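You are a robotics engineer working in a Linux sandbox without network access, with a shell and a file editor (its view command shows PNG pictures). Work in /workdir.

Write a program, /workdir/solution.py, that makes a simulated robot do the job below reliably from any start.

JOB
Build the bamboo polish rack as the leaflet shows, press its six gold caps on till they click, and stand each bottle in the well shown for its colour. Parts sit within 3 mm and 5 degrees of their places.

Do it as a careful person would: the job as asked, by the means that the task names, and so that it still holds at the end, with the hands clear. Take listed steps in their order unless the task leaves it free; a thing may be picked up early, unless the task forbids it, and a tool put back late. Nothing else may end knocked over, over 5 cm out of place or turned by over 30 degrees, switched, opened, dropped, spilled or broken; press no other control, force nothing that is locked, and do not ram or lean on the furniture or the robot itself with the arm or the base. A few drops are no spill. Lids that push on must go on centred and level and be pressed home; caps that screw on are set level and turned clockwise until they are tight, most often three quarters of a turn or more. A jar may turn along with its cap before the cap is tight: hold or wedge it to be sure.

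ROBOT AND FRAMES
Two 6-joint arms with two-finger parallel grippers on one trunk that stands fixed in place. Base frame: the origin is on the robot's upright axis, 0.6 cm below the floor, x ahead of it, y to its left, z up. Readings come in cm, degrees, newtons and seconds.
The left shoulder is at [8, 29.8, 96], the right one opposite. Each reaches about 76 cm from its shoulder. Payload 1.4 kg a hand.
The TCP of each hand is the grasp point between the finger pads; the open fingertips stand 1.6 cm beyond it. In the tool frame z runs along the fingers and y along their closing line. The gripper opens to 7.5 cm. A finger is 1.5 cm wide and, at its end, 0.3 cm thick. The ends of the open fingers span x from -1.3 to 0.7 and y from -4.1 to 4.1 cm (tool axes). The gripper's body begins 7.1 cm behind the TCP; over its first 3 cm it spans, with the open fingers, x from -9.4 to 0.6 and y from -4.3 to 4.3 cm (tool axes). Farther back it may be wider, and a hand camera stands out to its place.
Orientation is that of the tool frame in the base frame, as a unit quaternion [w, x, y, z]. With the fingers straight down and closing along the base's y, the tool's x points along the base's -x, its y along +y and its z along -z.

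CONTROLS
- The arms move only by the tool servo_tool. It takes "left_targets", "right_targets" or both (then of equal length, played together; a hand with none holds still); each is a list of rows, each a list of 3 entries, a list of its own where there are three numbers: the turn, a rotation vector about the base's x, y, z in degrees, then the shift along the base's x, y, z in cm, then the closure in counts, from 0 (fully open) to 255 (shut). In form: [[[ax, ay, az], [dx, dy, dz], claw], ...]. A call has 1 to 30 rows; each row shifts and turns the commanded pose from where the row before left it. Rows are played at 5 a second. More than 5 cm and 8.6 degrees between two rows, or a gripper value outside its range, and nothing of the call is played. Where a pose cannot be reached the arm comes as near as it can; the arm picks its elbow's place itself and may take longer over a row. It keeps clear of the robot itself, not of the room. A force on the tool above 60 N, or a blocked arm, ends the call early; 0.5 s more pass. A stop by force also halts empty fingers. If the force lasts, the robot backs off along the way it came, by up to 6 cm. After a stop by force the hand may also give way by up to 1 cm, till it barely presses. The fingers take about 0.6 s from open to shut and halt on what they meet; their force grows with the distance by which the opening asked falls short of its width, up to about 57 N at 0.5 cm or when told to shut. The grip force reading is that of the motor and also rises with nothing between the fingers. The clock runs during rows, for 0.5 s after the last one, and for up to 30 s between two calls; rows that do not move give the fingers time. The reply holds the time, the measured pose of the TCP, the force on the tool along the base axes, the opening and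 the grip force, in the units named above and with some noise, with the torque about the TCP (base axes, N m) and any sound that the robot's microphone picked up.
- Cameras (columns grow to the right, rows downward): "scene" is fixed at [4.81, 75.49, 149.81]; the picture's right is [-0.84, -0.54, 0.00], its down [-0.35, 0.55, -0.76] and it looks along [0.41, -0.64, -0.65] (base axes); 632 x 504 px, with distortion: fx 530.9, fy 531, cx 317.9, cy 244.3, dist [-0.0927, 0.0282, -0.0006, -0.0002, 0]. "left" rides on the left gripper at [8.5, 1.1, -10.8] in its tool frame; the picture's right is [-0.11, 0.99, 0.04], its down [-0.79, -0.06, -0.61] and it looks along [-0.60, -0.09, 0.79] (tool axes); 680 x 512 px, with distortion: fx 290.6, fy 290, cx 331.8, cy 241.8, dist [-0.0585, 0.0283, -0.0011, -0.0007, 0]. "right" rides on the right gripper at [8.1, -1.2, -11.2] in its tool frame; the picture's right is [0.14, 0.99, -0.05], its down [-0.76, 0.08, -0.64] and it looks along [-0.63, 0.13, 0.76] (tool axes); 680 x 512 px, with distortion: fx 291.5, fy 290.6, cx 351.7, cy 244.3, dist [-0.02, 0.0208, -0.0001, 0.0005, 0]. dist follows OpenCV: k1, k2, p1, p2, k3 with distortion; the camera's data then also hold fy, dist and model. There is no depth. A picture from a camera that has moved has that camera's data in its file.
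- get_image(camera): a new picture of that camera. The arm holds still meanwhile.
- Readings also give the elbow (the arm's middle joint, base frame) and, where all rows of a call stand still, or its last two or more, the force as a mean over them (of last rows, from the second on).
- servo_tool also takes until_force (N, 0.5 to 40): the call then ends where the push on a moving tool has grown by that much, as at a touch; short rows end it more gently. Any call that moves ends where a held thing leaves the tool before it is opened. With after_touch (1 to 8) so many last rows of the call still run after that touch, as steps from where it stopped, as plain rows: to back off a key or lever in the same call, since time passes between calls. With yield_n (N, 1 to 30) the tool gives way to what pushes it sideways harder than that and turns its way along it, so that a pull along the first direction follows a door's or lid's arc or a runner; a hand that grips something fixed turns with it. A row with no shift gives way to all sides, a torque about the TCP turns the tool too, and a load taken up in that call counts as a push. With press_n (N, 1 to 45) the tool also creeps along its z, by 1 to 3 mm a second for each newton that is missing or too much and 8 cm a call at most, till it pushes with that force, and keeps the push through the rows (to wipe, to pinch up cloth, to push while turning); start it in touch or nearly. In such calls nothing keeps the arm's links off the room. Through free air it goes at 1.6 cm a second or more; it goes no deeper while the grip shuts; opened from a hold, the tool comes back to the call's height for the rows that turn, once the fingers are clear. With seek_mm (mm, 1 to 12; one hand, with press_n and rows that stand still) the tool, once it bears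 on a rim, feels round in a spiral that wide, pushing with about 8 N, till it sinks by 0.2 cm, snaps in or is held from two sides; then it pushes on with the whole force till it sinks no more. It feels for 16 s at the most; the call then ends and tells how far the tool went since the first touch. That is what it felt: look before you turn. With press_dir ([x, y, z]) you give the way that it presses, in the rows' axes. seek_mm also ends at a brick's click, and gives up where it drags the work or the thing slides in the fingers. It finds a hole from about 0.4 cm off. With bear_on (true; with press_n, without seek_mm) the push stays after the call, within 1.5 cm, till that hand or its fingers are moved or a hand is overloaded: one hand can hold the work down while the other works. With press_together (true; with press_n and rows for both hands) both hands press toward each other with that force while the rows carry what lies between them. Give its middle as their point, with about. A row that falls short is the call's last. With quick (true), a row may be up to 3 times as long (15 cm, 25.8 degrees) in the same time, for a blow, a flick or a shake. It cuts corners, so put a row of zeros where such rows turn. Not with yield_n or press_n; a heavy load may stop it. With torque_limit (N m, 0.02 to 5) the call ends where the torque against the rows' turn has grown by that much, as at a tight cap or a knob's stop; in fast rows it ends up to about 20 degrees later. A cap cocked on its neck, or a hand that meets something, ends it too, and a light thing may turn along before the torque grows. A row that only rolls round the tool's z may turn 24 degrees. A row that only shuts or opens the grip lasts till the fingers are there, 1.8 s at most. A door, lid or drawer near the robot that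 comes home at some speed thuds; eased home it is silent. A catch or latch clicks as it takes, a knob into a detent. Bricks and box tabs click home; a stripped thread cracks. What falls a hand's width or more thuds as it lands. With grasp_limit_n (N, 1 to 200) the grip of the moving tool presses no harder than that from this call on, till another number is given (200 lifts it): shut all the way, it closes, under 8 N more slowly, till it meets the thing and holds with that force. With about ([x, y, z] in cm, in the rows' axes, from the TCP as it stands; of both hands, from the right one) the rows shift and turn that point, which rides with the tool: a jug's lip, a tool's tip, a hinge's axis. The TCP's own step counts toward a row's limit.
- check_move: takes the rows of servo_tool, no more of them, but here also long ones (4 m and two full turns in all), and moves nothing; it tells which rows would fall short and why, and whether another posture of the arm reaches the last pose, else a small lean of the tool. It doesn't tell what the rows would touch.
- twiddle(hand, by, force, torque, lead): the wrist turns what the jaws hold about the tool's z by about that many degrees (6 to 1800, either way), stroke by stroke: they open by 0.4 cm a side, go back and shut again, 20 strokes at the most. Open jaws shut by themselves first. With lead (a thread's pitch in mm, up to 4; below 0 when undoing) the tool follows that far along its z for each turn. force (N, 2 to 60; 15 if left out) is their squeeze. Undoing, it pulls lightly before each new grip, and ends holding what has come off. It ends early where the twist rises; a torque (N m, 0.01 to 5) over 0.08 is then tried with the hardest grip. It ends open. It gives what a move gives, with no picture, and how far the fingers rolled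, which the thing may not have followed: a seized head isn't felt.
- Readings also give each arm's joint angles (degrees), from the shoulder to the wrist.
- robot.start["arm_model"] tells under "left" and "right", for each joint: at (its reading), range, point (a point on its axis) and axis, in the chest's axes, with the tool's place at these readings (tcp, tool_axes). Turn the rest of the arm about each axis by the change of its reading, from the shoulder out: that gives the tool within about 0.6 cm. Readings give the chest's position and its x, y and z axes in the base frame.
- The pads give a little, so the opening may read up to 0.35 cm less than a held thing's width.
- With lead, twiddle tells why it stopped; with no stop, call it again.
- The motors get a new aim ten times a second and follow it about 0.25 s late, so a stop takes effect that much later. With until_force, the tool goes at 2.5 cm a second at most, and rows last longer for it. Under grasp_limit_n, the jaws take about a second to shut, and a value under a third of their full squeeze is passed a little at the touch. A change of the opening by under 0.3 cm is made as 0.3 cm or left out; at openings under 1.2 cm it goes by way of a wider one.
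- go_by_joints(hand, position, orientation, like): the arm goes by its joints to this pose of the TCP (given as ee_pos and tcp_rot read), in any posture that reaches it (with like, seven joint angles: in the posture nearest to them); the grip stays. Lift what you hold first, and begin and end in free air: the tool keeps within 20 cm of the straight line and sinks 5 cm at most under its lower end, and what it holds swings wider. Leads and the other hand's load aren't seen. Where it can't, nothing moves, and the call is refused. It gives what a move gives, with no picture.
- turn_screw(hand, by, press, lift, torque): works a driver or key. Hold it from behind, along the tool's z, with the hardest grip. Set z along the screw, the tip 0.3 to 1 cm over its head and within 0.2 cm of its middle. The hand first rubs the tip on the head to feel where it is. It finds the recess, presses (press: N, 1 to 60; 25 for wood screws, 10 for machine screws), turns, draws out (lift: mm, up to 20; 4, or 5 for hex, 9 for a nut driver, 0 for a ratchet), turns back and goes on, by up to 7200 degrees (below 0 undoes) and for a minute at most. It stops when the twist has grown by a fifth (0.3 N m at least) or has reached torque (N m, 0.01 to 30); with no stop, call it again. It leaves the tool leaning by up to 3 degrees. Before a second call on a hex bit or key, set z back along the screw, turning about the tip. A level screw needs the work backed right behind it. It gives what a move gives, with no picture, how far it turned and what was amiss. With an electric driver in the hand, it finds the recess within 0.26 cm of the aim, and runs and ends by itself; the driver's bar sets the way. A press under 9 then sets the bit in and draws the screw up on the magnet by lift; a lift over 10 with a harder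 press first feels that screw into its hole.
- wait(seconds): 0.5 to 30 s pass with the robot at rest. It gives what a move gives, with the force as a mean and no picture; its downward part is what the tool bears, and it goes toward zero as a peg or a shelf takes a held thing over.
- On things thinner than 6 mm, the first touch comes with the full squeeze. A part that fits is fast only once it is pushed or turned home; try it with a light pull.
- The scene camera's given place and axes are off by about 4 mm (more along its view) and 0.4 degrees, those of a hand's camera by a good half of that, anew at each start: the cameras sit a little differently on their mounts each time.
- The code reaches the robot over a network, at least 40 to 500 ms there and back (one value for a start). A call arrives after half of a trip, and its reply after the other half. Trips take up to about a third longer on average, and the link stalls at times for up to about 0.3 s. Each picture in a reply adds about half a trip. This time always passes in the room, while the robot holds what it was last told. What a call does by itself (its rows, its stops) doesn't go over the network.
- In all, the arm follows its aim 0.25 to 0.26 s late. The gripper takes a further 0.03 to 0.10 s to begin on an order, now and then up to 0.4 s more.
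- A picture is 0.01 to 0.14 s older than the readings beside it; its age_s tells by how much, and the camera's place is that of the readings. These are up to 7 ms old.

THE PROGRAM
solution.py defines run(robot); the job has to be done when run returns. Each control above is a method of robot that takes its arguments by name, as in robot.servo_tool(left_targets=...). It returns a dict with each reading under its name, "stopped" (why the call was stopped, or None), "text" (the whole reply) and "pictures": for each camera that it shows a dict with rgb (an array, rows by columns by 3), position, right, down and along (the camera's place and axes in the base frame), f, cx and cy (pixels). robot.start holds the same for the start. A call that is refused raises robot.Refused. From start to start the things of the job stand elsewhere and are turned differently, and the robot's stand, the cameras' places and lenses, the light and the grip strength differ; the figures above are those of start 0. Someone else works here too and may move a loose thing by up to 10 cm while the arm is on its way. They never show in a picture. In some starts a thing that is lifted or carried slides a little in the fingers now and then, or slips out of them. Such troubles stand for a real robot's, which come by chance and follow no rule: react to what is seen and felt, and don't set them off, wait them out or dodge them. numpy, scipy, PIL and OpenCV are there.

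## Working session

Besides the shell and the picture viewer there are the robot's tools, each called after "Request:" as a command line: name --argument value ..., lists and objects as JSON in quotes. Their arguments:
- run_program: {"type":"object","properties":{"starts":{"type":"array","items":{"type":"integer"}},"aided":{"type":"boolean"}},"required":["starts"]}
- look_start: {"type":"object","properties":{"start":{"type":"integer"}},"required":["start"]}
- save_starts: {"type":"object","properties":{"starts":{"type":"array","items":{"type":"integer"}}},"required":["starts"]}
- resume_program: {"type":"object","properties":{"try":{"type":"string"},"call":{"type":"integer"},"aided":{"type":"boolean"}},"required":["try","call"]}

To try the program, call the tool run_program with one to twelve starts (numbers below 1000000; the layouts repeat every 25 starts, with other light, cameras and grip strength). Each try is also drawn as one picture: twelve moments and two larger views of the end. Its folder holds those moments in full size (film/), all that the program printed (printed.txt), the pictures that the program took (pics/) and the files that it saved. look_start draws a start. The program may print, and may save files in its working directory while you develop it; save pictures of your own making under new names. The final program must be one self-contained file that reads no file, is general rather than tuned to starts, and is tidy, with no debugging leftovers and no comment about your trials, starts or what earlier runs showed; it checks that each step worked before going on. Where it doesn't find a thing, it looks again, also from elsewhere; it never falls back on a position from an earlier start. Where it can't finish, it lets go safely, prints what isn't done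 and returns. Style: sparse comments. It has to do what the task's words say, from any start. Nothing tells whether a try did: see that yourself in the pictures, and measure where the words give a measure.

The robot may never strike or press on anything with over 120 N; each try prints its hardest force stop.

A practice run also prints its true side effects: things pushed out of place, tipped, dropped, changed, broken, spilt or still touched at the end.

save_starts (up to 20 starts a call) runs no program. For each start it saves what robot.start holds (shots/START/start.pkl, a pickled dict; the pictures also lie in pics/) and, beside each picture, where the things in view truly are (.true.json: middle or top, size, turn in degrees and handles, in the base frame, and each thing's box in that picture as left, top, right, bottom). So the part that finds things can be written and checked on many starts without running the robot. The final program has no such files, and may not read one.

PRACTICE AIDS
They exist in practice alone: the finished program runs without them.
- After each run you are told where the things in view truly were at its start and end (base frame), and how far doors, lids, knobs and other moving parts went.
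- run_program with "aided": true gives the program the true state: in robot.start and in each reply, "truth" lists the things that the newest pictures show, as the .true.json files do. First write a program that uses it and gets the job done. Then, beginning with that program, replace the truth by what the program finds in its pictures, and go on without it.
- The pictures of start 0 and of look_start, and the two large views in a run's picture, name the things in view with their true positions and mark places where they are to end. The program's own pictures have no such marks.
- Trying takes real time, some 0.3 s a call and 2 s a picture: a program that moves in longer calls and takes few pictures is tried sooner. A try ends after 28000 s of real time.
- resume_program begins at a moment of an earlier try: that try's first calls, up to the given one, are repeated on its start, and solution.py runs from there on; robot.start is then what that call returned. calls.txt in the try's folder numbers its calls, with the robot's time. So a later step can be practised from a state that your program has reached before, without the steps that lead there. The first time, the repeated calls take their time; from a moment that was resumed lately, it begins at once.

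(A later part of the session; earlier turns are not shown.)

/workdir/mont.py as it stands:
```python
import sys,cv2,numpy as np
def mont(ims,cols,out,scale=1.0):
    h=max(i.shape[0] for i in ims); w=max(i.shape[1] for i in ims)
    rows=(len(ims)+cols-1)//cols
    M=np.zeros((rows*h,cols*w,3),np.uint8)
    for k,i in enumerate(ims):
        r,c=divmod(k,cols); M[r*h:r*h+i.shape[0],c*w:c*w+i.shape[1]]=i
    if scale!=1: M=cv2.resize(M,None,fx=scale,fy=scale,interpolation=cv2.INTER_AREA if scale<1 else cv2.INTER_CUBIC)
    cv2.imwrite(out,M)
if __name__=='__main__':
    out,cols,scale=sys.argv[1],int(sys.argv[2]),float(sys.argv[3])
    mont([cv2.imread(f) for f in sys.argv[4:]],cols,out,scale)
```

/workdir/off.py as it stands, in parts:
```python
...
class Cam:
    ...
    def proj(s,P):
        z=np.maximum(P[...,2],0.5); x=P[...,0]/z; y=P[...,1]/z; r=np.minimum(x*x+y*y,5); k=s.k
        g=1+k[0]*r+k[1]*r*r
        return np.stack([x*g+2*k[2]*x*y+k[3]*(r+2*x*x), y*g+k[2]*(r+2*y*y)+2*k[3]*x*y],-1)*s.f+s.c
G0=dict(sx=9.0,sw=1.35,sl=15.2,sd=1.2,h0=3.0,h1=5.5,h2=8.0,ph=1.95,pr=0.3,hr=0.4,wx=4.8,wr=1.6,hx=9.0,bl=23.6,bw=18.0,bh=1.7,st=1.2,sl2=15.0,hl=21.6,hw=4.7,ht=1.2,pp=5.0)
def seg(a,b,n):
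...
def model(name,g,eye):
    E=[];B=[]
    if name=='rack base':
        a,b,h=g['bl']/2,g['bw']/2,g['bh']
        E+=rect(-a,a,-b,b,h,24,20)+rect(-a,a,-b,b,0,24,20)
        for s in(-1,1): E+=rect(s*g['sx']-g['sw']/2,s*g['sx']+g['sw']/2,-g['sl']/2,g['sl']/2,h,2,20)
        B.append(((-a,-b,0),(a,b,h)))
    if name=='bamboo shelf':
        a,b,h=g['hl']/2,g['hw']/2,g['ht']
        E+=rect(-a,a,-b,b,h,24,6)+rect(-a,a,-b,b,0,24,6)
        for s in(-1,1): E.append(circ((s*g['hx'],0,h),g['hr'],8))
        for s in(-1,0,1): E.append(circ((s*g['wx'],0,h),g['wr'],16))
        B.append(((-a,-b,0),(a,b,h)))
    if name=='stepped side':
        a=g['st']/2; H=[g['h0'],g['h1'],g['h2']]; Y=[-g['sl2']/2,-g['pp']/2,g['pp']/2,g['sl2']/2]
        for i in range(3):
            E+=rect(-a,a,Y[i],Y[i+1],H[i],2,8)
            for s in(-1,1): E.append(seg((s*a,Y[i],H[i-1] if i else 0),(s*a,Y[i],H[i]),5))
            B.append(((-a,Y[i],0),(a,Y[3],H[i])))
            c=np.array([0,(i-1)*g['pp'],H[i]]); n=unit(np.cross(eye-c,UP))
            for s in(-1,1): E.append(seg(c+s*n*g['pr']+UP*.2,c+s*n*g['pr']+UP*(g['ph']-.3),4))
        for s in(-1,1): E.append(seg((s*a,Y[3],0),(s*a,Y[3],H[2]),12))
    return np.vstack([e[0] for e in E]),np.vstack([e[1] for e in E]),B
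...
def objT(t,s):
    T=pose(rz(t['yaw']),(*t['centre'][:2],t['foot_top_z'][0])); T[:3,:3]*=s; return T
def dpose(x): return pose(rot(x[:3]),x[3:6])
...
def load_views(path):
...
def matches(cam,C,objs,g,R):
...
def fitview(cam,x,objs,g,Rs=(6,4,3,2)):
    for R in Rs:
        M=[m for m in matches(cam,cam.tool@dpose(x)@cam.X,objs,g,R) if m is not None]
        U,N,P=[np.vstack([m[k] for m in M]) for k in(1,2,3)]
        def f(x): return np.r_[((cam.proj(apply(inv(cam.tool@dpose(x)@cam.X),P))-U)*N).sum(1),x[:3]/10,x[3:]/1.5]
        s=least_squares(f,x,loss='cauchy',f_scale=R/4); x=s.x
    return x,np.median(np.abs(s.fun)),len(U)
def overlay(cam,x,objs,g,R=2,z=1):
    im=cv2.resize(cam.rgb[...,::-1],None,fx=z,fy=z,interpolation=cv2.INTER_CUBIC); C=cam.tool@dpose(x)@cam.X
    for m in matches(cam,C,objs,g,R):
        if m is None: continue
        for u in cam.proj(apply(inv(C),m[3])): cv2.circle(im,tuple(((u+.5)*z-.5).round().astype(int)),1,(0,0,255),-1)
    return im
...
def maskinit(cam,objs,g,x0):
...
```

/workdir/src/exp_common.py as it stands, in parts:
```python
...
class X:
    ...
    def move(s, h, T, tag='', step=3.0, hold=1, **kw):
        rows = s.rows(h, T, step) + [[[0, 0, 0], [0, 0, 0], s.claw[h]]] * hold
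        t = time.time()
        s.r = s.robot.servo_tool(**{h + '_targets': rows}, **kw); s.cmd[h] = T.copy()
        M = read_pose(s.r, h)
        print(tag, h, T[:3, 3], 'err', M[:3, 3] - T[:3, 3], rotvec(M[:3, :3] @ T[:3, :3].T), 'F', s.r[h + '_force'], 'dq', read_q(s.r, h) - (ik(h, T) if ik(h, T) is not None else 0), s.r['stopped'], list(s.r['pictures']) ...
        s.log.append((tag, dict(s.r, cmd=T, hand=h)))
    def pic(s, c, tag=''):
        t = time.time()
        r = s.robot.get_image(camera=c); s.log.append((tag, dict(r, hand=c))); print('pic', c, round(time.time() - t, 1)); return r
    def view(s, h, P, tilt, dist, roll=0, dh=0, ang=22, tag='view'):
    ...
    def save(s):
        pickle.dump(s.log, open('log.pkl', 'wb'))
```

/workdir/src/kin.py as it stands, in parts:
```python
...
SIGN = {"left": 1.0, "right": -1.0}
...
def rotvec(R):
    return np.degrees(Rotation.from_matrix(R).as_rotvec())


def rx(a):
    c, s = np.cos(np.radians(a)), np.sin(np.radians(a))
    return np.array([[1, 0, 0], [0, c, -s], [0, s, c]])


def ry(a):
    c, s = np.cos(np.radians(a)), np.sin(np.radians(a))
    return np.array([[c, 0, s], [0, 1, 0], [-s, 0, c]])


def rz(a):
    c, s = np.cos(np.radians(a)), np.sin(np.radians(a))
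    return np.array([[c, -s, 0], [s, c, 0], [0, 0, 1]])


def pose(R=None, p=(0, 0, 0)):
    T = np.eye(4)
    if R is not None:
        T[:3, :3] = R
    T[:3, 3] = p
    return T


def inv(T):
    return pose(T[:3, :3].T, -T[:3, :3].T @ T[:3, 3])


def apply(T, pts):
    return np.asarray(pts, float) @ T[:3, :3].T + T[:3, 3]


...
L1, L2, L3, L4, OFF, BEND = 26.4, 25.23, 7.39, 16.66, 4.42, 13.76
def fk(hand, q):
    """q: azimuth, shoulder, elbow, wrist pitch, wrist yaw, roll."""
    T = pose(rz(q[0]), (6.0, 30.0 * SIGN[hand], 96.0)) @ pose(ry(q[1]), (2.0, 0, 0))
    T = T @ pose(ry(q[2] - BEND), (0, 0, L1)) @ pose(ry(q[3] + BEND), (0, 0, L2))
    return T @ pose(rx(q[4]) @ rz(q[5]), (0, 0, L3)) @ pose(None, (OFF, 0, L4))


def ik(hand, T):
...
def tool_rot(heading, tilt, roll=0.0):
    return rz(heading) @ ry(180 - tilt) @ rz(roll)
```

View /workdir/v/m1.png

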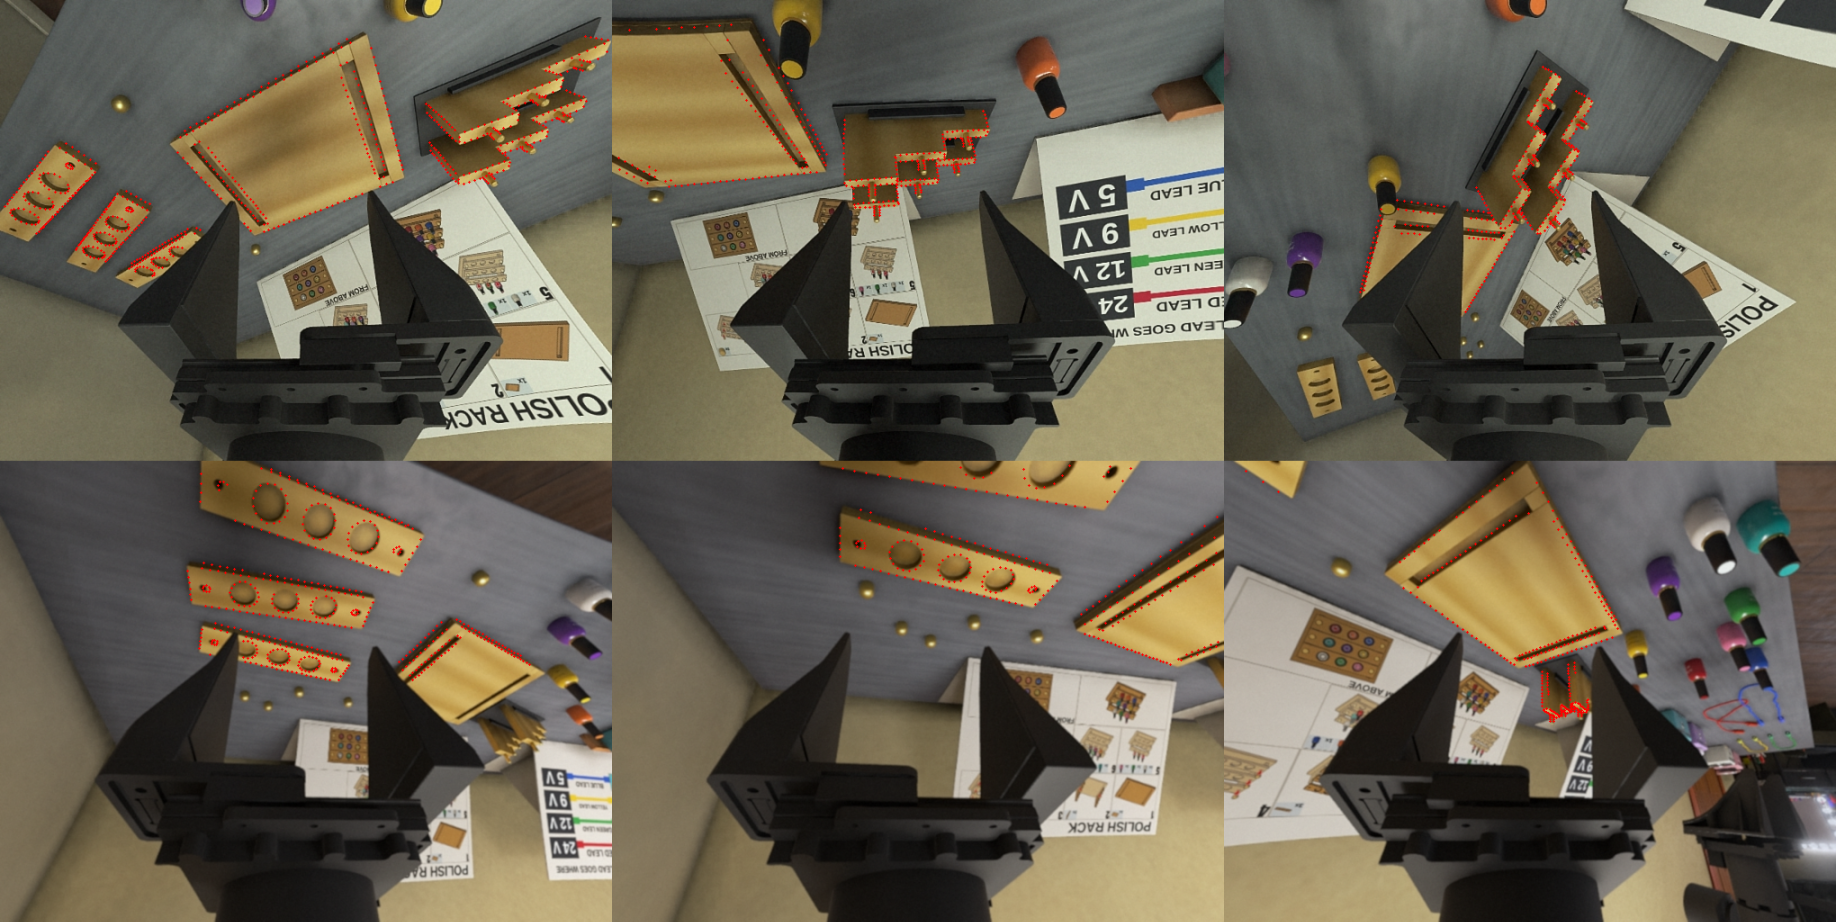

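```bash
cd /workdir && python3 - <<'E'
s=open('off.py').read()
s=s.replace("-g['sl']/2,g['sl']/2,h,2,20)","g['sy']-g['sl']/2,g['sy']+g['sl']/2,h,2,20)").replace("G0=dict(sx=9.0,","G0=dict(sy=0.6,sx=9.4,").replace("hx=9.0","hx=9.4").replace("wx=4.8","wx=4.7").replace("h0=3.0,h1=5.5,h2=8.0,ph=1.95","h0=2.9,h1=5.4,h2=7.9,ph=2.05")
s+='''
def bundle(V,tr,g,s,free,Rs=(4,3,2,2),xo=None):
    names=[t['name'] for t in tr]; T0=[objT(t,1) for t in tr]
    if xo is None: xo=np.zeros((len(tr),4))
    def unpack(p):
        gg=dict(g); gg.update(zip(free,p[:len(free)])); k=len(free)
        o=p[k:k+4*len(tr)].reshape(-1,4); k+=4*len(tr)
        objs=[(n,T@pose(rz(a[3])*s,a[:3])) for n,T,a in zip(names,T0,o)]
        return gg,o,objs,p[k:].reshape(-1,6)
    p=np.r_[[g[f] for f in free],xo.ravel(),np.ravel([v.x for v in V])]; nk=len(free)+4*len(tr)
    for R in Rs:
        gg,o,objs,xs=unpack(p)
        M=[matches(v,v.tool@dpose(x)@v.X,objs,gg,R) for v,x in zip(V,xs)]
        def fv(p):
            gg,o,objs,xs=unpack(p); out=[]; cache={}
            for v,x,mm in zip(V,xs,M):
                C=v.tool@dpose(x)@v.X; r=[]
                for (n,T),m in zip(objs,mm):
                    if m is None: continue
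                    if n=='stepped side' or n not in cache: cache[n]=model(n,gg,apply(np.linalg.inv(T),C[:3,3]))[0]
                    r.append(((v.proj(apply(inv(C)@T,cache[n][m[0]]))-m[1])*m[2]).sum(1))
                out.append(np.concatenate(r))
            return out
        r0=fv(p); off=np.cumsum([0]+[len(r) for r in r0]); r=np.concatenate(r0); J=np.zeros((len(r),len(p)))
        for k in range(nk):
            d=p.copy(); d[k]+=1e-3; J[:,k]=(np.concatenate(fv(d))-r)/1e-3
        for k in range(6):
            d=p.copy(); d[nk+k::6]+=1e-3; dd=(np.concatenate(fv(d))-r)/1e-3
            for i in range(len(V)): J[off[i]:off[i+1],nk+6*i+k]=dd[off[i]:off[i+1]]
        W=np.r_[np.zeros(len(free))+1e-3,np.tile([1/.03,1/.03,1/.02,1/.3],len(tr)),np.tile([.1,.1,.1,1,1,1],len(V))]**2; pr=p.copy(); pr[:len(free)]=0
        d=0*p
        for it in range(8):
            w=1/(1+((r+J@d)/(R/5))**2); d=-np.linalg.solve(J.T@(J*w[:,None])+np.diag(W),J.T@(w*r)+W*pr)
        p=p+d; print(R,np.median(np.abs(r+J@d)),len(r))
    gg,o,objs,xs=unpack(p)
    for v,x in zip(V,xs): v.x=x
    return gg,o,objs
'''
open('off.py','w').write(s)
E
cat > t3.py <<'E'
from off import *
log,V=load_views('runs/004_start0/log.pkl')
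tr=[t for t in log[0][1]['truth'] if t['name'] in('rack base','bamboo shelf','stepped side')]
objs=[(t['name'],objT(t,.962)) for t in tr]
for v,x in zip(V,pickle.load(open('v/x0.pkl','rb'))):
    c=[fitview(v,x0,objs,G0) for x0 in (x,maskinit(v,objs,G0,x))]
    v.x=min(c,key=lambda c:c[1]/c[2])[0]
g,o,objs=bundle(V,tr,G0,.962,[k for k in G0 if k not in('bl','sd','ph')],Rs=(4,4,3,3,2,2,2))
print({k:round(float(v),3) for k,v in g.items()}); print(o)
for v in V:
    x,e,n=fitview(v,v.x,objs,g,(2,2)); A=rz(-v.q[0])@v.tool[:3,:3]
    print(v.hand,v.q,'tool',x,'arm',A@x[:3],A@x[3:],round(e,2),n)
pickle.dump((g,objs,[v.x for v in V]),open('v/ba0.pkl','wb'))
mont([overlay(V[0],V[0].x,objs,g,2,2)[:640],overlay(V[5],V[5].x,objs,g,2,2)[:640,:1000]],2,'v/m1.png',.75)
E
time python3 t3.py
```

```text
4 0.17285962297482377 6097
4 0.15707198083890767 6122
3 0.1366997699136563 6102
3 0.13444737853589928 6125
2 0.12776788588408966 6084
2 0.12935774474972664 6088
2 0.12900238187683083 6088
{'sy': 0.455, 'sx': 9.416, 'sw': 1.327, 'sl': 14.216, 'sd': 1.2, 'h0': 2.564, 'h1': 5.168, 'h2': 7.785, 'ph': 2.05, 'pr': 0.291, 'hr': 0.332, 'wx': 4.981, 'wr': 1.517, 'hx': 9.386, 'bl': 23.6, 'bw': 17.965, 'bh': 1.511, 'st': 1.189, 'sl2': 14.934, 'hl': 21.602, 'hw': 4.69, 'ht': 1.102, 'pp': 4.993}
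[[ 0.04  0.01  0.02 -0.03]
 [-0.01 -0.02  0.01  0.03]
 [ 0.02 -0.01 -0.01  0.13]
 [-0.03  0.02  0.   -0.34]
 [ 0.01 -0.03 -0.01  0.25]
 [-0.    0.   -0.01  0.37]]
left [-21.8  37.4  62.9  69.2  -0.   -0.2] tool [-3.26  3.16  3.72 -0.01  0.64  0.16] arm [ 3.87  3.17 -3.08] [ 0.04  0.64 -0.16] 0.1 741
left [-22.   14.  105.   36.2   0.1   0.2] tool [-2.96  3.09  3.8   0.15  0.79  0.46] arm [ 4.3   3.07 -2.2 ] [ 0.06  0.79 -0.48] 0.13 719
left [-22.8  18.8  90.3  27.  -11.3 -11.6] tool [-3.12  2.53  4.34  0.55  0.55  0.63] arm [ 4.37  3.89 -0.87] [-0.09  0.54 -0.83] 0.12 180
left [-24.4  51.8  53.3  35.   -8.2  -9.8] tool [-2.91  2.75  4.19  0.56  0.48  0.77] arm [ 4.2   3.77 -1.29] [-0.03  0.48 -0.95] 0.12 61
left [  3.3  12.9 110.4  21.9  -0.1   0.2] tool [-2.4   3.24  3.58  0.45 -0.04  0.55] arm [ 4.02  3.24 -1.56] [-0.05 -0.03 -0.71] 0.13 338
left [ 3.3 44.9 55.9 64.  -0.1  0.2] tool [-2.71  3.2   3.79  0.15 -0.24  0.23] arm [ 3.61  3.2  -2.96] [-0.09 -0.24 -0.26] 0.13 333
left [  0.4  16.2 103.8  30.5  -1.5  57.5] tool [ 1.22  3.62  3.6  -0.1  -0.21  0.49] arm [ 3.82  3.07 -1.88] [ 0.14 -0.18 -0.49] 0.11 343
left [  3.3  17.7 100.4  32.    0.3   0.4] tool [-2.41  3.24  3.69  0.36 -0.15  0.49] arm [ 3.96  3.21 -2.  ] [-0.07 -0.15 -0.6 ] 0.12 347
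left [  6.2  16.1 104.1  29.9   1.5 -57.2] tool [-3.9  -0.17  3.5   0.53  0.48  0.77] arm [ 3.74  3.09 -1.98] [-0.22 -0.2  -1.01] 0.12 264
left [ 0.2 14.3 95.7 70.   0.2 -0. ] tool [-2.89  2.81  3.73 -0.18  0.27  0.02] arm [ 2.89  2.79 -3.74] [ 0.18  0.27 -0.02] 0.09 333
left [25.2 21.3 86.3 72.1 -0.   0.6] tool [-2.85  1.97  3.45  1.66  1.02 -1.31] arm [ 2.89  1.94 -3.43] [-1.65  1.04  1.3 ] 0.35 158
right [13.2 20.3 88.8 60.8 -0.3 -0.1] tool [-2.36  1.86 -1.97 -0.07 -0.16  0.26] arm [1.97 1.85 2.36] [ 0.12 -0.16 -0.25] 0.14 500
right [15.8 25.3 94.3 60.1  0.1  0.2] tool [-2.38  1.8  -1.88 -0.2  -0.19  0.15] arm [2.38 1.79 1.89] [ 0.2  -0.19 -0.15] 0.14 427
right [ 8.4 33.5 79.6 41.7  0.3  0.1] tool [-2.21  2.16 -2.18  0.12 -0.14  0.46] arm [1.08 2.17 2.9 ] [ 0.08 -0.14 -0.47] 0.17 289
right [41.6 41.4 63.3 50.2  0.   0.1] tool [-2.25  2.26 -2.24  0.49 -0.8   0.47] arm [1.09 2.25 2.99] [-0.25 -0.8  -0.63] 0.25 339
right [32.8 53.  53.2 29.4  9.7  9.5] tool [-1.92  2.71 -2.95  0.68 -0.67  0.71] arm [-0.09  2.82  3.43] [-0.13 -0.66 -0.98] 0.19 219
right [13.7 20.8 88.1 61.1  0.2  0.1] tool [-2.36  1.9  -2.2  -0.04 -0.04  0.3 ] arm [1.94 1.9  2.58] [ 0.09 -0.04 -0.29] 0.14 499
real	0m11.315s
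user	0m12.259s
sys	0m0.181s
```

View /workdir/v/m1.png

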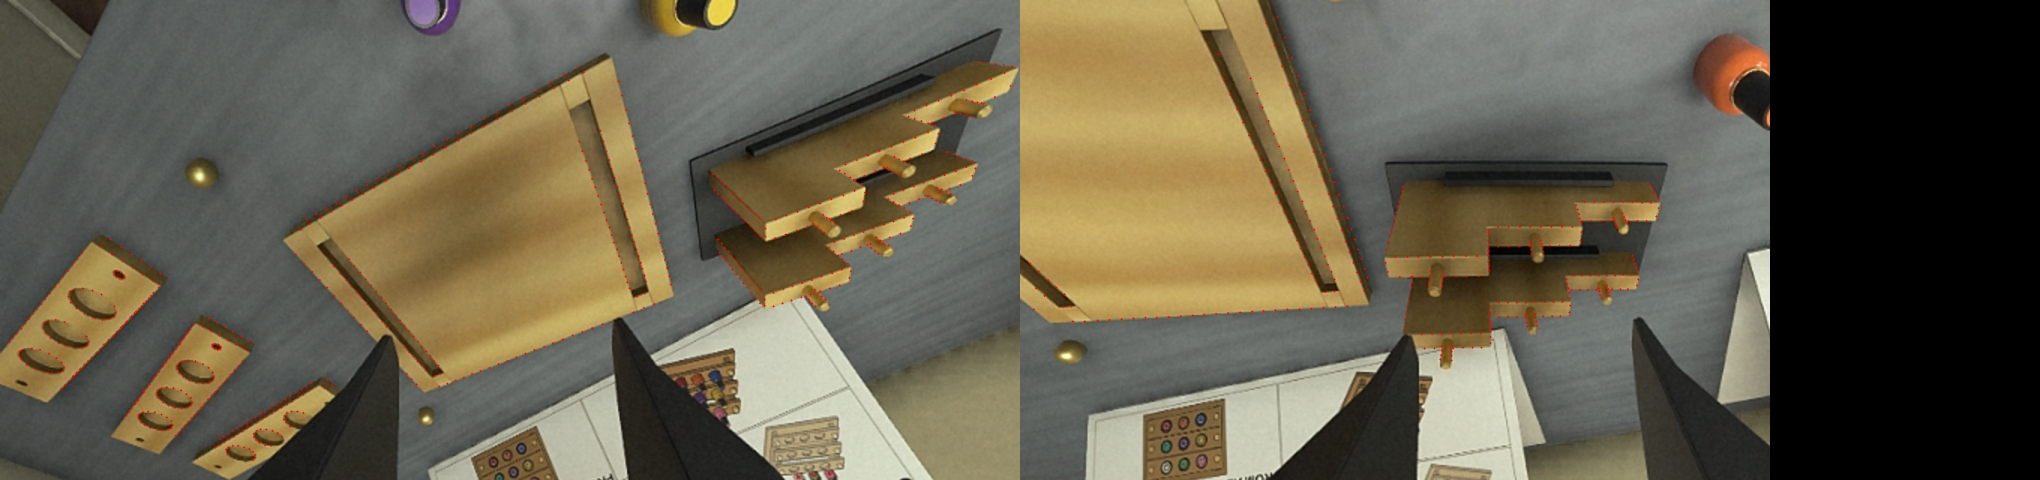

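```bash
cd /workdir && cat >> off.py <<'E'
def rectify(v,T,o,a,b,ra,rb,res=.02):
    A,B=np.meshgrid(np.arange(*ra,res),np.arange(*rb,res)[::-1]); P=np.array(o)+A[...,None]*np.array(a)+B[...,None]*np.array(b)
    u=v.proj(apply(inv(v.tool@dpose(v.x)@v.X)@T,P)).astype(np.float32)
    im=cv2.remap(v.rgb[...,::-1],u[...,0],u[...,1],cv2.INTER_CUBIC)
    for x in range(int(np.ceil(ra[0])),int(ra[1])+1):
        c=int((x-ra[0])/res); cv2.line(im,(c,0),(c,10),(0,0,255)); cv2.putText(im,str(x),(c-5,24),0,.4,(0,0,255))
        for y in range(int(np.ceil(rb[0])),int(rb[1])+1): cv2.circle(im,(c,int((rb[1]-y)/res)),1,(0,0,255),-1)
    for y in range(int(np.ceil(rb[0])),int(rb[1])+1): cv2.putText(im,str(y),(2,int((rb[1]-y)/res)+4),0,.4,(0,0,255))
    return im
E
cat > t4.py <<'E'
from off import *
log,V=load_views('runs/004_start0/log.pkl')
g,objs,xs=pickle.load(open('v/ba0.pkl','rb'))
for v,x in zip(V,xs): v.x=x
ims=[rectify(V[i],objs[0][1],(0,0,g['bh']),(1,0,0),(0,1,0),(7,12.5),(-10,10),.025) for i in(0,4,5,14)]
a=np.hstack(ims)
b=rectify(V[4],objs[1][1],(.6,0,0),(0,1,0),(0,0,1),(-9.5,9.5),(-3,12),.02)
mont([a,b],2,'v/m1.png')
E
python3 t4.py
```

```text
(no output)
```

View /workdir/v/m1.png

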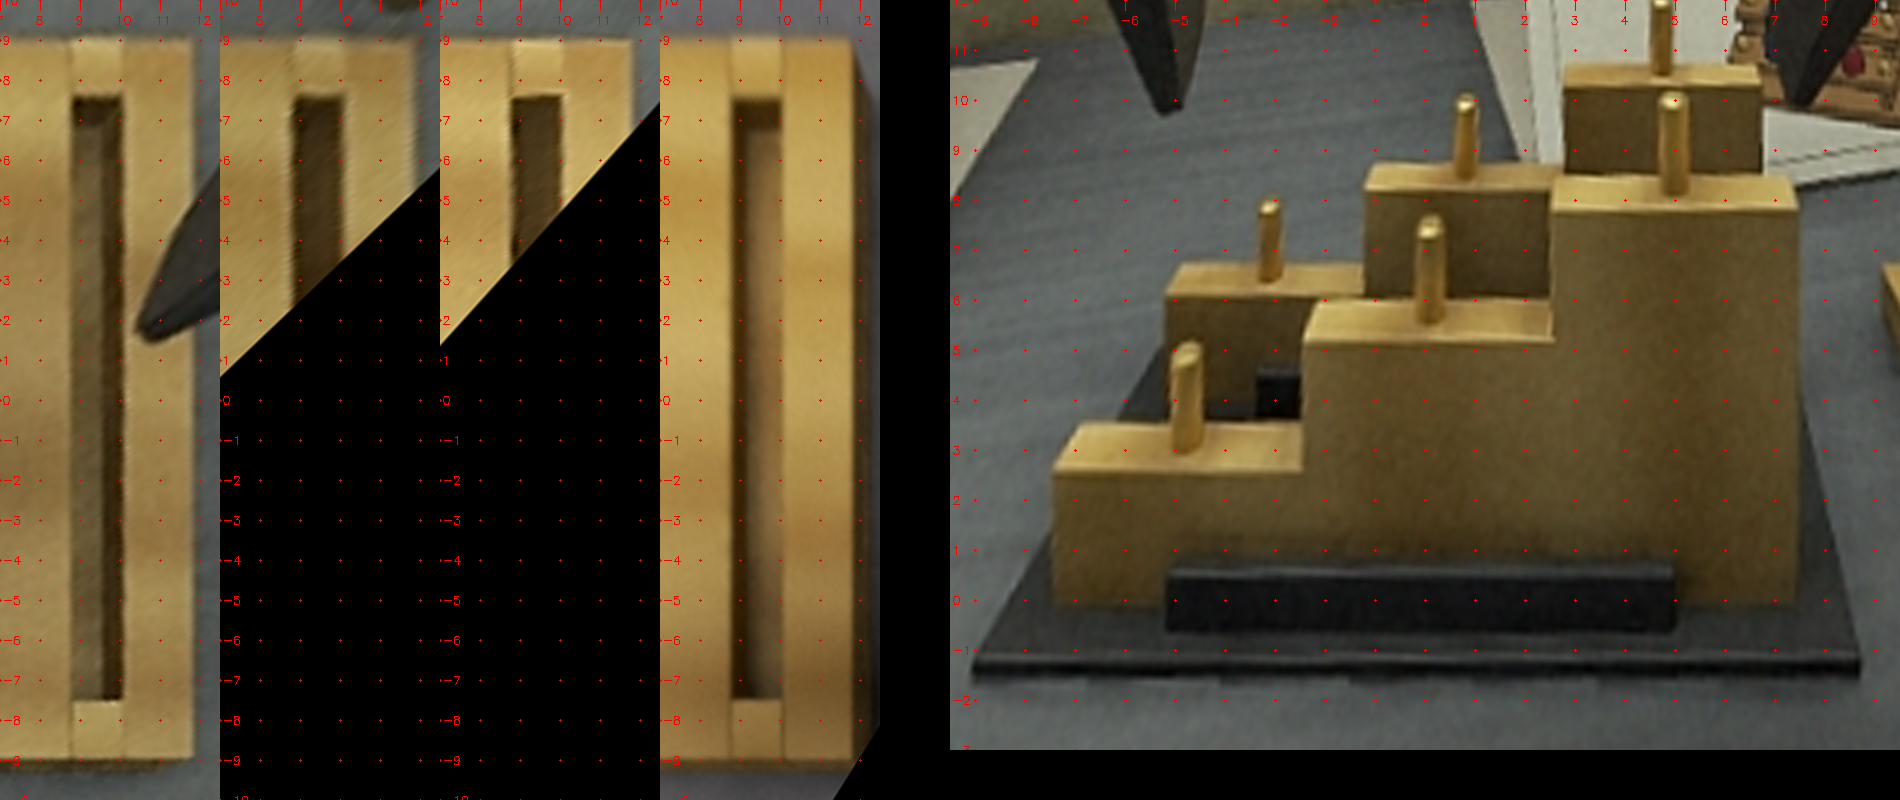

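```bash
cd /workdir && python3 - <<'E'
s=open('off.py').read()
import re
s=re.sub(r"G0=dict\(.*\)","G0=dict(sy=0.0,sx=9.4,sw=1.31,sl=15.12,sd=1.0,h0=2.6,h1=5.2,h2=7.8,ph=2.15,pr=0.3,hr=0.35,wx=5.0,wr=1.52,hx=9.4,bl=23.6,bw=18.0,bh=1.6,st=1.2,sl2=15.0,hl=21.6,hw=4.7,ht=1.2,pp=5.0)",s)
open('off.py','w').write(s)
E
cat > t3.py <<'E'
from off import *
log,V=load_views('runs/004_start0/log.pkl')
tr=[t for t in log[0][1]['truth'] if t['name'] in('rack base','bamboo shelf','stepped side')]
g,objs,xs=pickle.load(open('v/ba0.pkl','rb'))
for v,x in zip(V,xs): v.x=x
V[10].x=fitview(V[10],np.array([-2.5,3,3.7,-.1,-.3,0]),objs,G0)[0]
V[6].x=fitview(V[6],V[6].x,objs,G0)[0]
g,o,objs=bundle(V,tr,G0,.962,[k for k in G0 if k not in('bl','sd','ph')],Rs=(3,3,3,2,2,2))
print({k:round(float(v),3) for k,v in g.items()})
for v in V:
    x,v.e,v.n=fitview(v,v.x,objs,g,(2,2)); A=rz(-v.q[0])@v.tool[:3,:3]
    print(v.hand,v.q,'arm',A@x[:3],A@x[3:],'world',v.tool[:3,:3]@x[3:],round(v.e,2),v.n)
pickle.dump((g,objs,[v.x for v in V]),open('v/ba1.pkl','wb'))
for h in SIGN:
    W=[v for v in V if v.hand==h and v.n>150 and v.e<.22]
    def lever(q):
        a=np.radians([q[1],q[1]+q[2]-BEND,q[1]+q[2]+q[3]]); w=1.2*12*np.sin(a[2]); e=w+2.0*L2*np.sin(a[1]); return np.array([0,e+3.2*L1*np.sin(a[0]),e,w,0,0])/100
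    for name,use in dict(off=(1,0,0,0),sag=(1,1,0,0),gain=(1,1,1,0),base=(1,1,0,1),all=(1,1,1,1)).items():
        def f(p):
            p=p.reshape(5,6); r=[]
            for v in W:
                q=ik(h,v.tool); B=pose(None,(6,30*SIGN[h],92))
                T=B@dpose(p[3]*use[3])@inv(B)@fk(h,q+p[0]+use[1]*p[1]*lever(q)+use[2]*p[2]*(q-[0,30,80,50,0,0])/100)@dpose(p[4]); D=inv(v.tool@dpose(v.x))@T
                r.append(np.r_[rotvec(D[:3,:3])/.08,D[:3,3]/.025])
            return np.r_[np.ravel(r),p[:4].ravel()/3,p[4]/.2]
        s=least_squares(f,np.zeros(30)); R=s.fun[:6*len(W)].reshape(-1,6)*[.08,.08,.08,.025,.025,.025]
        print(h,name,round(s.cost,1),np.sqrt((R**2).mean(0)))
        if name=='gain': print(s.x.reshape(5,6)); print(R)
E
time python3 t3.py
```

```text
3 0.1369561414256688 6166
3 0.13200837620749828 6163
3 0.13307888107769916 6164
2 0.12595312827317706 6135
2 0.12670547880572375 6134
2 0.12604969606163569 6128
{'sy': 0.015, 'sx': 9.418, 'sw': 1.326, 'sl': 15.102, 'sd': 1.0, 'h0': 2.581, 'h1': 5.185, 'h2': 7.801, 'ph': 2.15, 'pr': 0.292, 'hr': 0.331, 'wx': 4.98, 'wr': 1.517, 'hx': 9.385, 'bl': 23.6, 'bw': 17.969, 'bh': 1.527, 'st': 1.188, 'sl2': 14.939, 'hl': 21.598, 'hw': 4.69, 'ht': 1.105, 'pp': 4.994}
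left [-21.8  37.4  62.9  69.2  -0.   -0.2] arm [ 3.89  3.18 -3.07] [ 0.03  0.63 -0.14] world [ 0.27  0.57 -0.14] 0.1 746
left [-22.   14.  105.   36.2   0.1   0.2] arm [ 4.32  3.08 -2.19] [ 0.06  0.78 -0.46] world [ 0.34  0.7  -0.46] 0.12 719
left [-22.8  18.8  90.3  27.  -11.3 -11.6] arm [ 4.38  3.88 -0.87] [-0.09  0.54 -0.82] world [ 0.12  0.53 -0.82] 0.11 179
left [-24.4  51.8  53.3  35.   -8.2  -9.8] arm [ 4.21  3.78 -1.3 ] [-0.02  0.48 -0.95] world [ 0.18  0.44 -0.95] 0.1 61
left [  3.3  12.9 110.4  21.9  -0.1   0.2] arm [ 4.03  3.25 -1.55] [-0.05 -0.03 -0.69] world [-0.05 -0.04 -0.69] 0.12 339
left [ 3.3 44.9 55.9 64.  -0.1  0.2] arm [ 3.62  3.22 -2.95] [-0.09 -0.24 -0.24] world [-0.07 -0.25 -0.24] 0.13 332
left [  0.4  16.2 103.8  30.5  -1.5  57.5] arm [ 3.85  3.08 -1.86] [ 0.14 -0.19 -0.47] world [ 0.14 -0.18 -0.47] 0.12 344
left [  3.3  17.7 100.4  32.    0.3   0.4] arm [ 3.96  3.22 -2.01] [-0.07 -0.15 -0.58] world [-0.06 -0.15 -0.58] 0.12 350
left [  6.2  16.1 104.1  29.9   1.5 -57.2] arm [ 3.76  3.1  -1.98] [-0.22 -0.21 -0.98] world [-0.2  -0.23 -0.98] 0.13 264
left [ 0.2 14.3 95.7 70.   0.2 -0. ] arm [ 2.91  2.8  -3.74] [0.17 0.26 0.01] world [0.17 0.26 0.01] 0.09 333
left [25.2 21.3 86.3 72.1 -0.   0.6] arm [ 2.43  2.95 -3.76] [-0.09 -0.35 -0.08] world [ 0.07 -0.36 -0.08] 0.12 178
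right [13.2 20.3 88.8 60.8 -0.3 -0.1] arm [1.98 1.84 2.38] [ 0.11 -0.16 -0.24] world [ 0.15 -0.13 -0.24] 0.14 501
right [15.8 25.3 94.3 60.1  0.1  0.2] arm [2.39 1.78 1.9 ] [ 0.19 -0.2  -0.15] world [ 0.24 -0.14 -0.15] 0.15 431
right [ 8.4 33.5 79.6 41.7  0.3  0.1] arm [1.1  2.16 2.91] [ 0.08 -0.14 -0.47] world [ 0.1  -0.13 -0.47] 0.17 287
right [41.6 41.4 63.3 50.2  0.   0.1] arm [1.09 2.23 2.99] [-0.26 -0.8  -0.62] world [ 0.33 -0.77 -0.62] 0.24 345
right [32.8 53.  53.2 29.4  9.7  9.5] arm [-0.1   2.86  3.41] [-0.13 -0.65 -0.95] world [ 0.24 -0.62 -0.95] 0.22 220
right [13.7 20.8 88.1 61.1  0.2  0.1] arm [1.95 1.9  2.59] [ 0.09 -0.05 -0.29] world [ 0.1  -0.02 -0.29] 0.14 500
left off 1884.8 [0.34 0.2  0.13 0.19 0.39 0.17]
left sag 1576.0 [0.33 0.32 0.11 0.15 0.39 0.05]
left gain 473.0 [0.27 0.27 0.51 0.09 0.09 0.04]
[[-1.33  1.32 -2.65  2.33 -2.88  2.47]
 [ 0.    1.1  -0.03 12.36 -0.   -0.  ]
 [-3.35 -2.17  1.41  2.23  0.23  0.  ]
 [ 0.    0.   -0.   -0.    0.   -0.  ]
 [-0.18  0.28  0.01 -0.15 -0.01 -0.1 ]]
[[ 0.35 -0.38 -0.59  0.14 -0.09  0.05]
 [ 0.25  0.19 -0.7   0.08 -0.18 -0.03]
 [-0.05  0.16 -0.79 -0.04 -0.01 -0.01]
 [ 0.2   0.01  0.2  -0.03 -0.01  0.02]
 [ 0.02 -0.59  0.13  0.1   0.04  0.05]
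 [-0.15  0.05  0.22 -0.02 -0.06 -0.02]
 [ 0.1  -0.03  0.11 -0.02  0.08  0.05]
 [ 0.11  0.31  0.33 -0.11  0.03  0.02]
 [-0.13  0.26  0.16  0.07  0.06 -0.04]
 [-0.68 -0.01  0.92 -0.17  0.13 -0.09]]
left base 48.8 [0.06 0.05 0.08 0.03 0.05 0.03]
left all 36.6 [0.06 0.05 0.08 0.02 0.04 0.02]
right off 96.9 [0.16 0.2  0.16 0.04 0.1  0.04]
right sag 65.4 [0.14 0.05 0.16 0.02 0.09 0.02]
right gain 28.1 [0.04 0.06 0.1  0.01 0.05 0.02]
[[-0.22  1.01 -2.61  2.36 -2.23 -2.52]
 [-0.    0.09  1.92  0.49 -0.    0.  ]
 [-1.45 -0.52 -1.13 -0.04 -3.52 -6.02]
 [ 0.    0.   -0.   -0.    0.    0.  ]
 [-0.15  0.15  0.02 -0.31 -0.35  0.37]]
[[ 0.05  0.06 -0.05 -0.01  0.04  0.  ]
 [-0.02 -0.03 -0.15  0.02  0.07  0.02]
 [-0.05 -0.1   0.01  0.01 -0.01  0.03]
 [ 0.01  0.01  0.05  0.   -0.   -0.01]
 [ 0.03  0.03  0.15 -0.02 -0.08 -0.04]]
right base 17.3 [0.05 0.06 0.1  0.01 0.04 0.02]
right all 13.4 [0.03 0.03 0.08 0.01 0.04 0.01]
real	0m9.928s
user	0m10.713s
sys	0m0.149s
```

```bash
cd /workdir && cat > src/exp2.py <<'E'
def run(robot):
    x = X(robot); rng = np.random.default_rng(1)
    tr = robot.start['truth']
    b = np.array([t for t in tr if t['name'] == 'rack base'][0]['centre'])
    sd = np.mean([t['centre'] for t in tr if t['name'] == 'stepped side'], 0)
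    sh = np.mean([t['centre'] for t in tr if t['name'] == 'bamboo shelf'], 0)
    try:
        for h, o in (('left', sd), ('right', sh)):
            x.move(h, pose(tool_rot(0, 0), (28, 30 * SIGN[h], 97)), 'park')
        for h, o in (('left', sd), ('right', sh)):
            n = 0
            while n < 28:
                P = b + (o - b) * rng.uniform(-.1, .8)
                hd = np.degrees(np.arctan2(P[1] - 30 * SIGN[h], P[0] - 6))
                R = rz(hd) @ ry(180 - rng.uniform(-5, 42)) @ rx(rng.uniform(-22, 22)) @ rz(rng.uniform(-95, 95) * (n > 3))
                cam = P - rng.uniform(25, 34) * R @ np.array([-.37, 0, .93])
                T = pose(R, cam - R @ np.array([8.3, 0, -10.8])); q = ik(h, T)
                if q is None or abs(q[3]) > 86 or q[2] < 28 or T[2, 3] < 90 or T[0, 3] > b[0] + 3: continue
                if np.linalg.norm(rotvec(R @ x.cmd[h][:3, :3].T)) > 110: continue
                x.move(h, T, 'view'); x.pic(h, 'view'); n += 1
            x.view(h, b * .75 + o * .25, 20, 29)
            for ax in (1, 0, 2):
                for s in (1, 1, 1, 1, -1, -1, -1, -1):
                    T = x.cmd[h].copy(); T[ax, 3] += .15 * s
                    x.move(h, T, 'step', hold=0)
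                    if h == 'left': x.pic(h, 'step')
            x.move(h, pose(tool_rot(0, 0), (28, 30 * SIGN[h], 97)), 'park')
    finally:
        x.save()
E
cat src/kin.py src/exp_common.py src/exp2.py > solution.py
```

```text
(no output)
```

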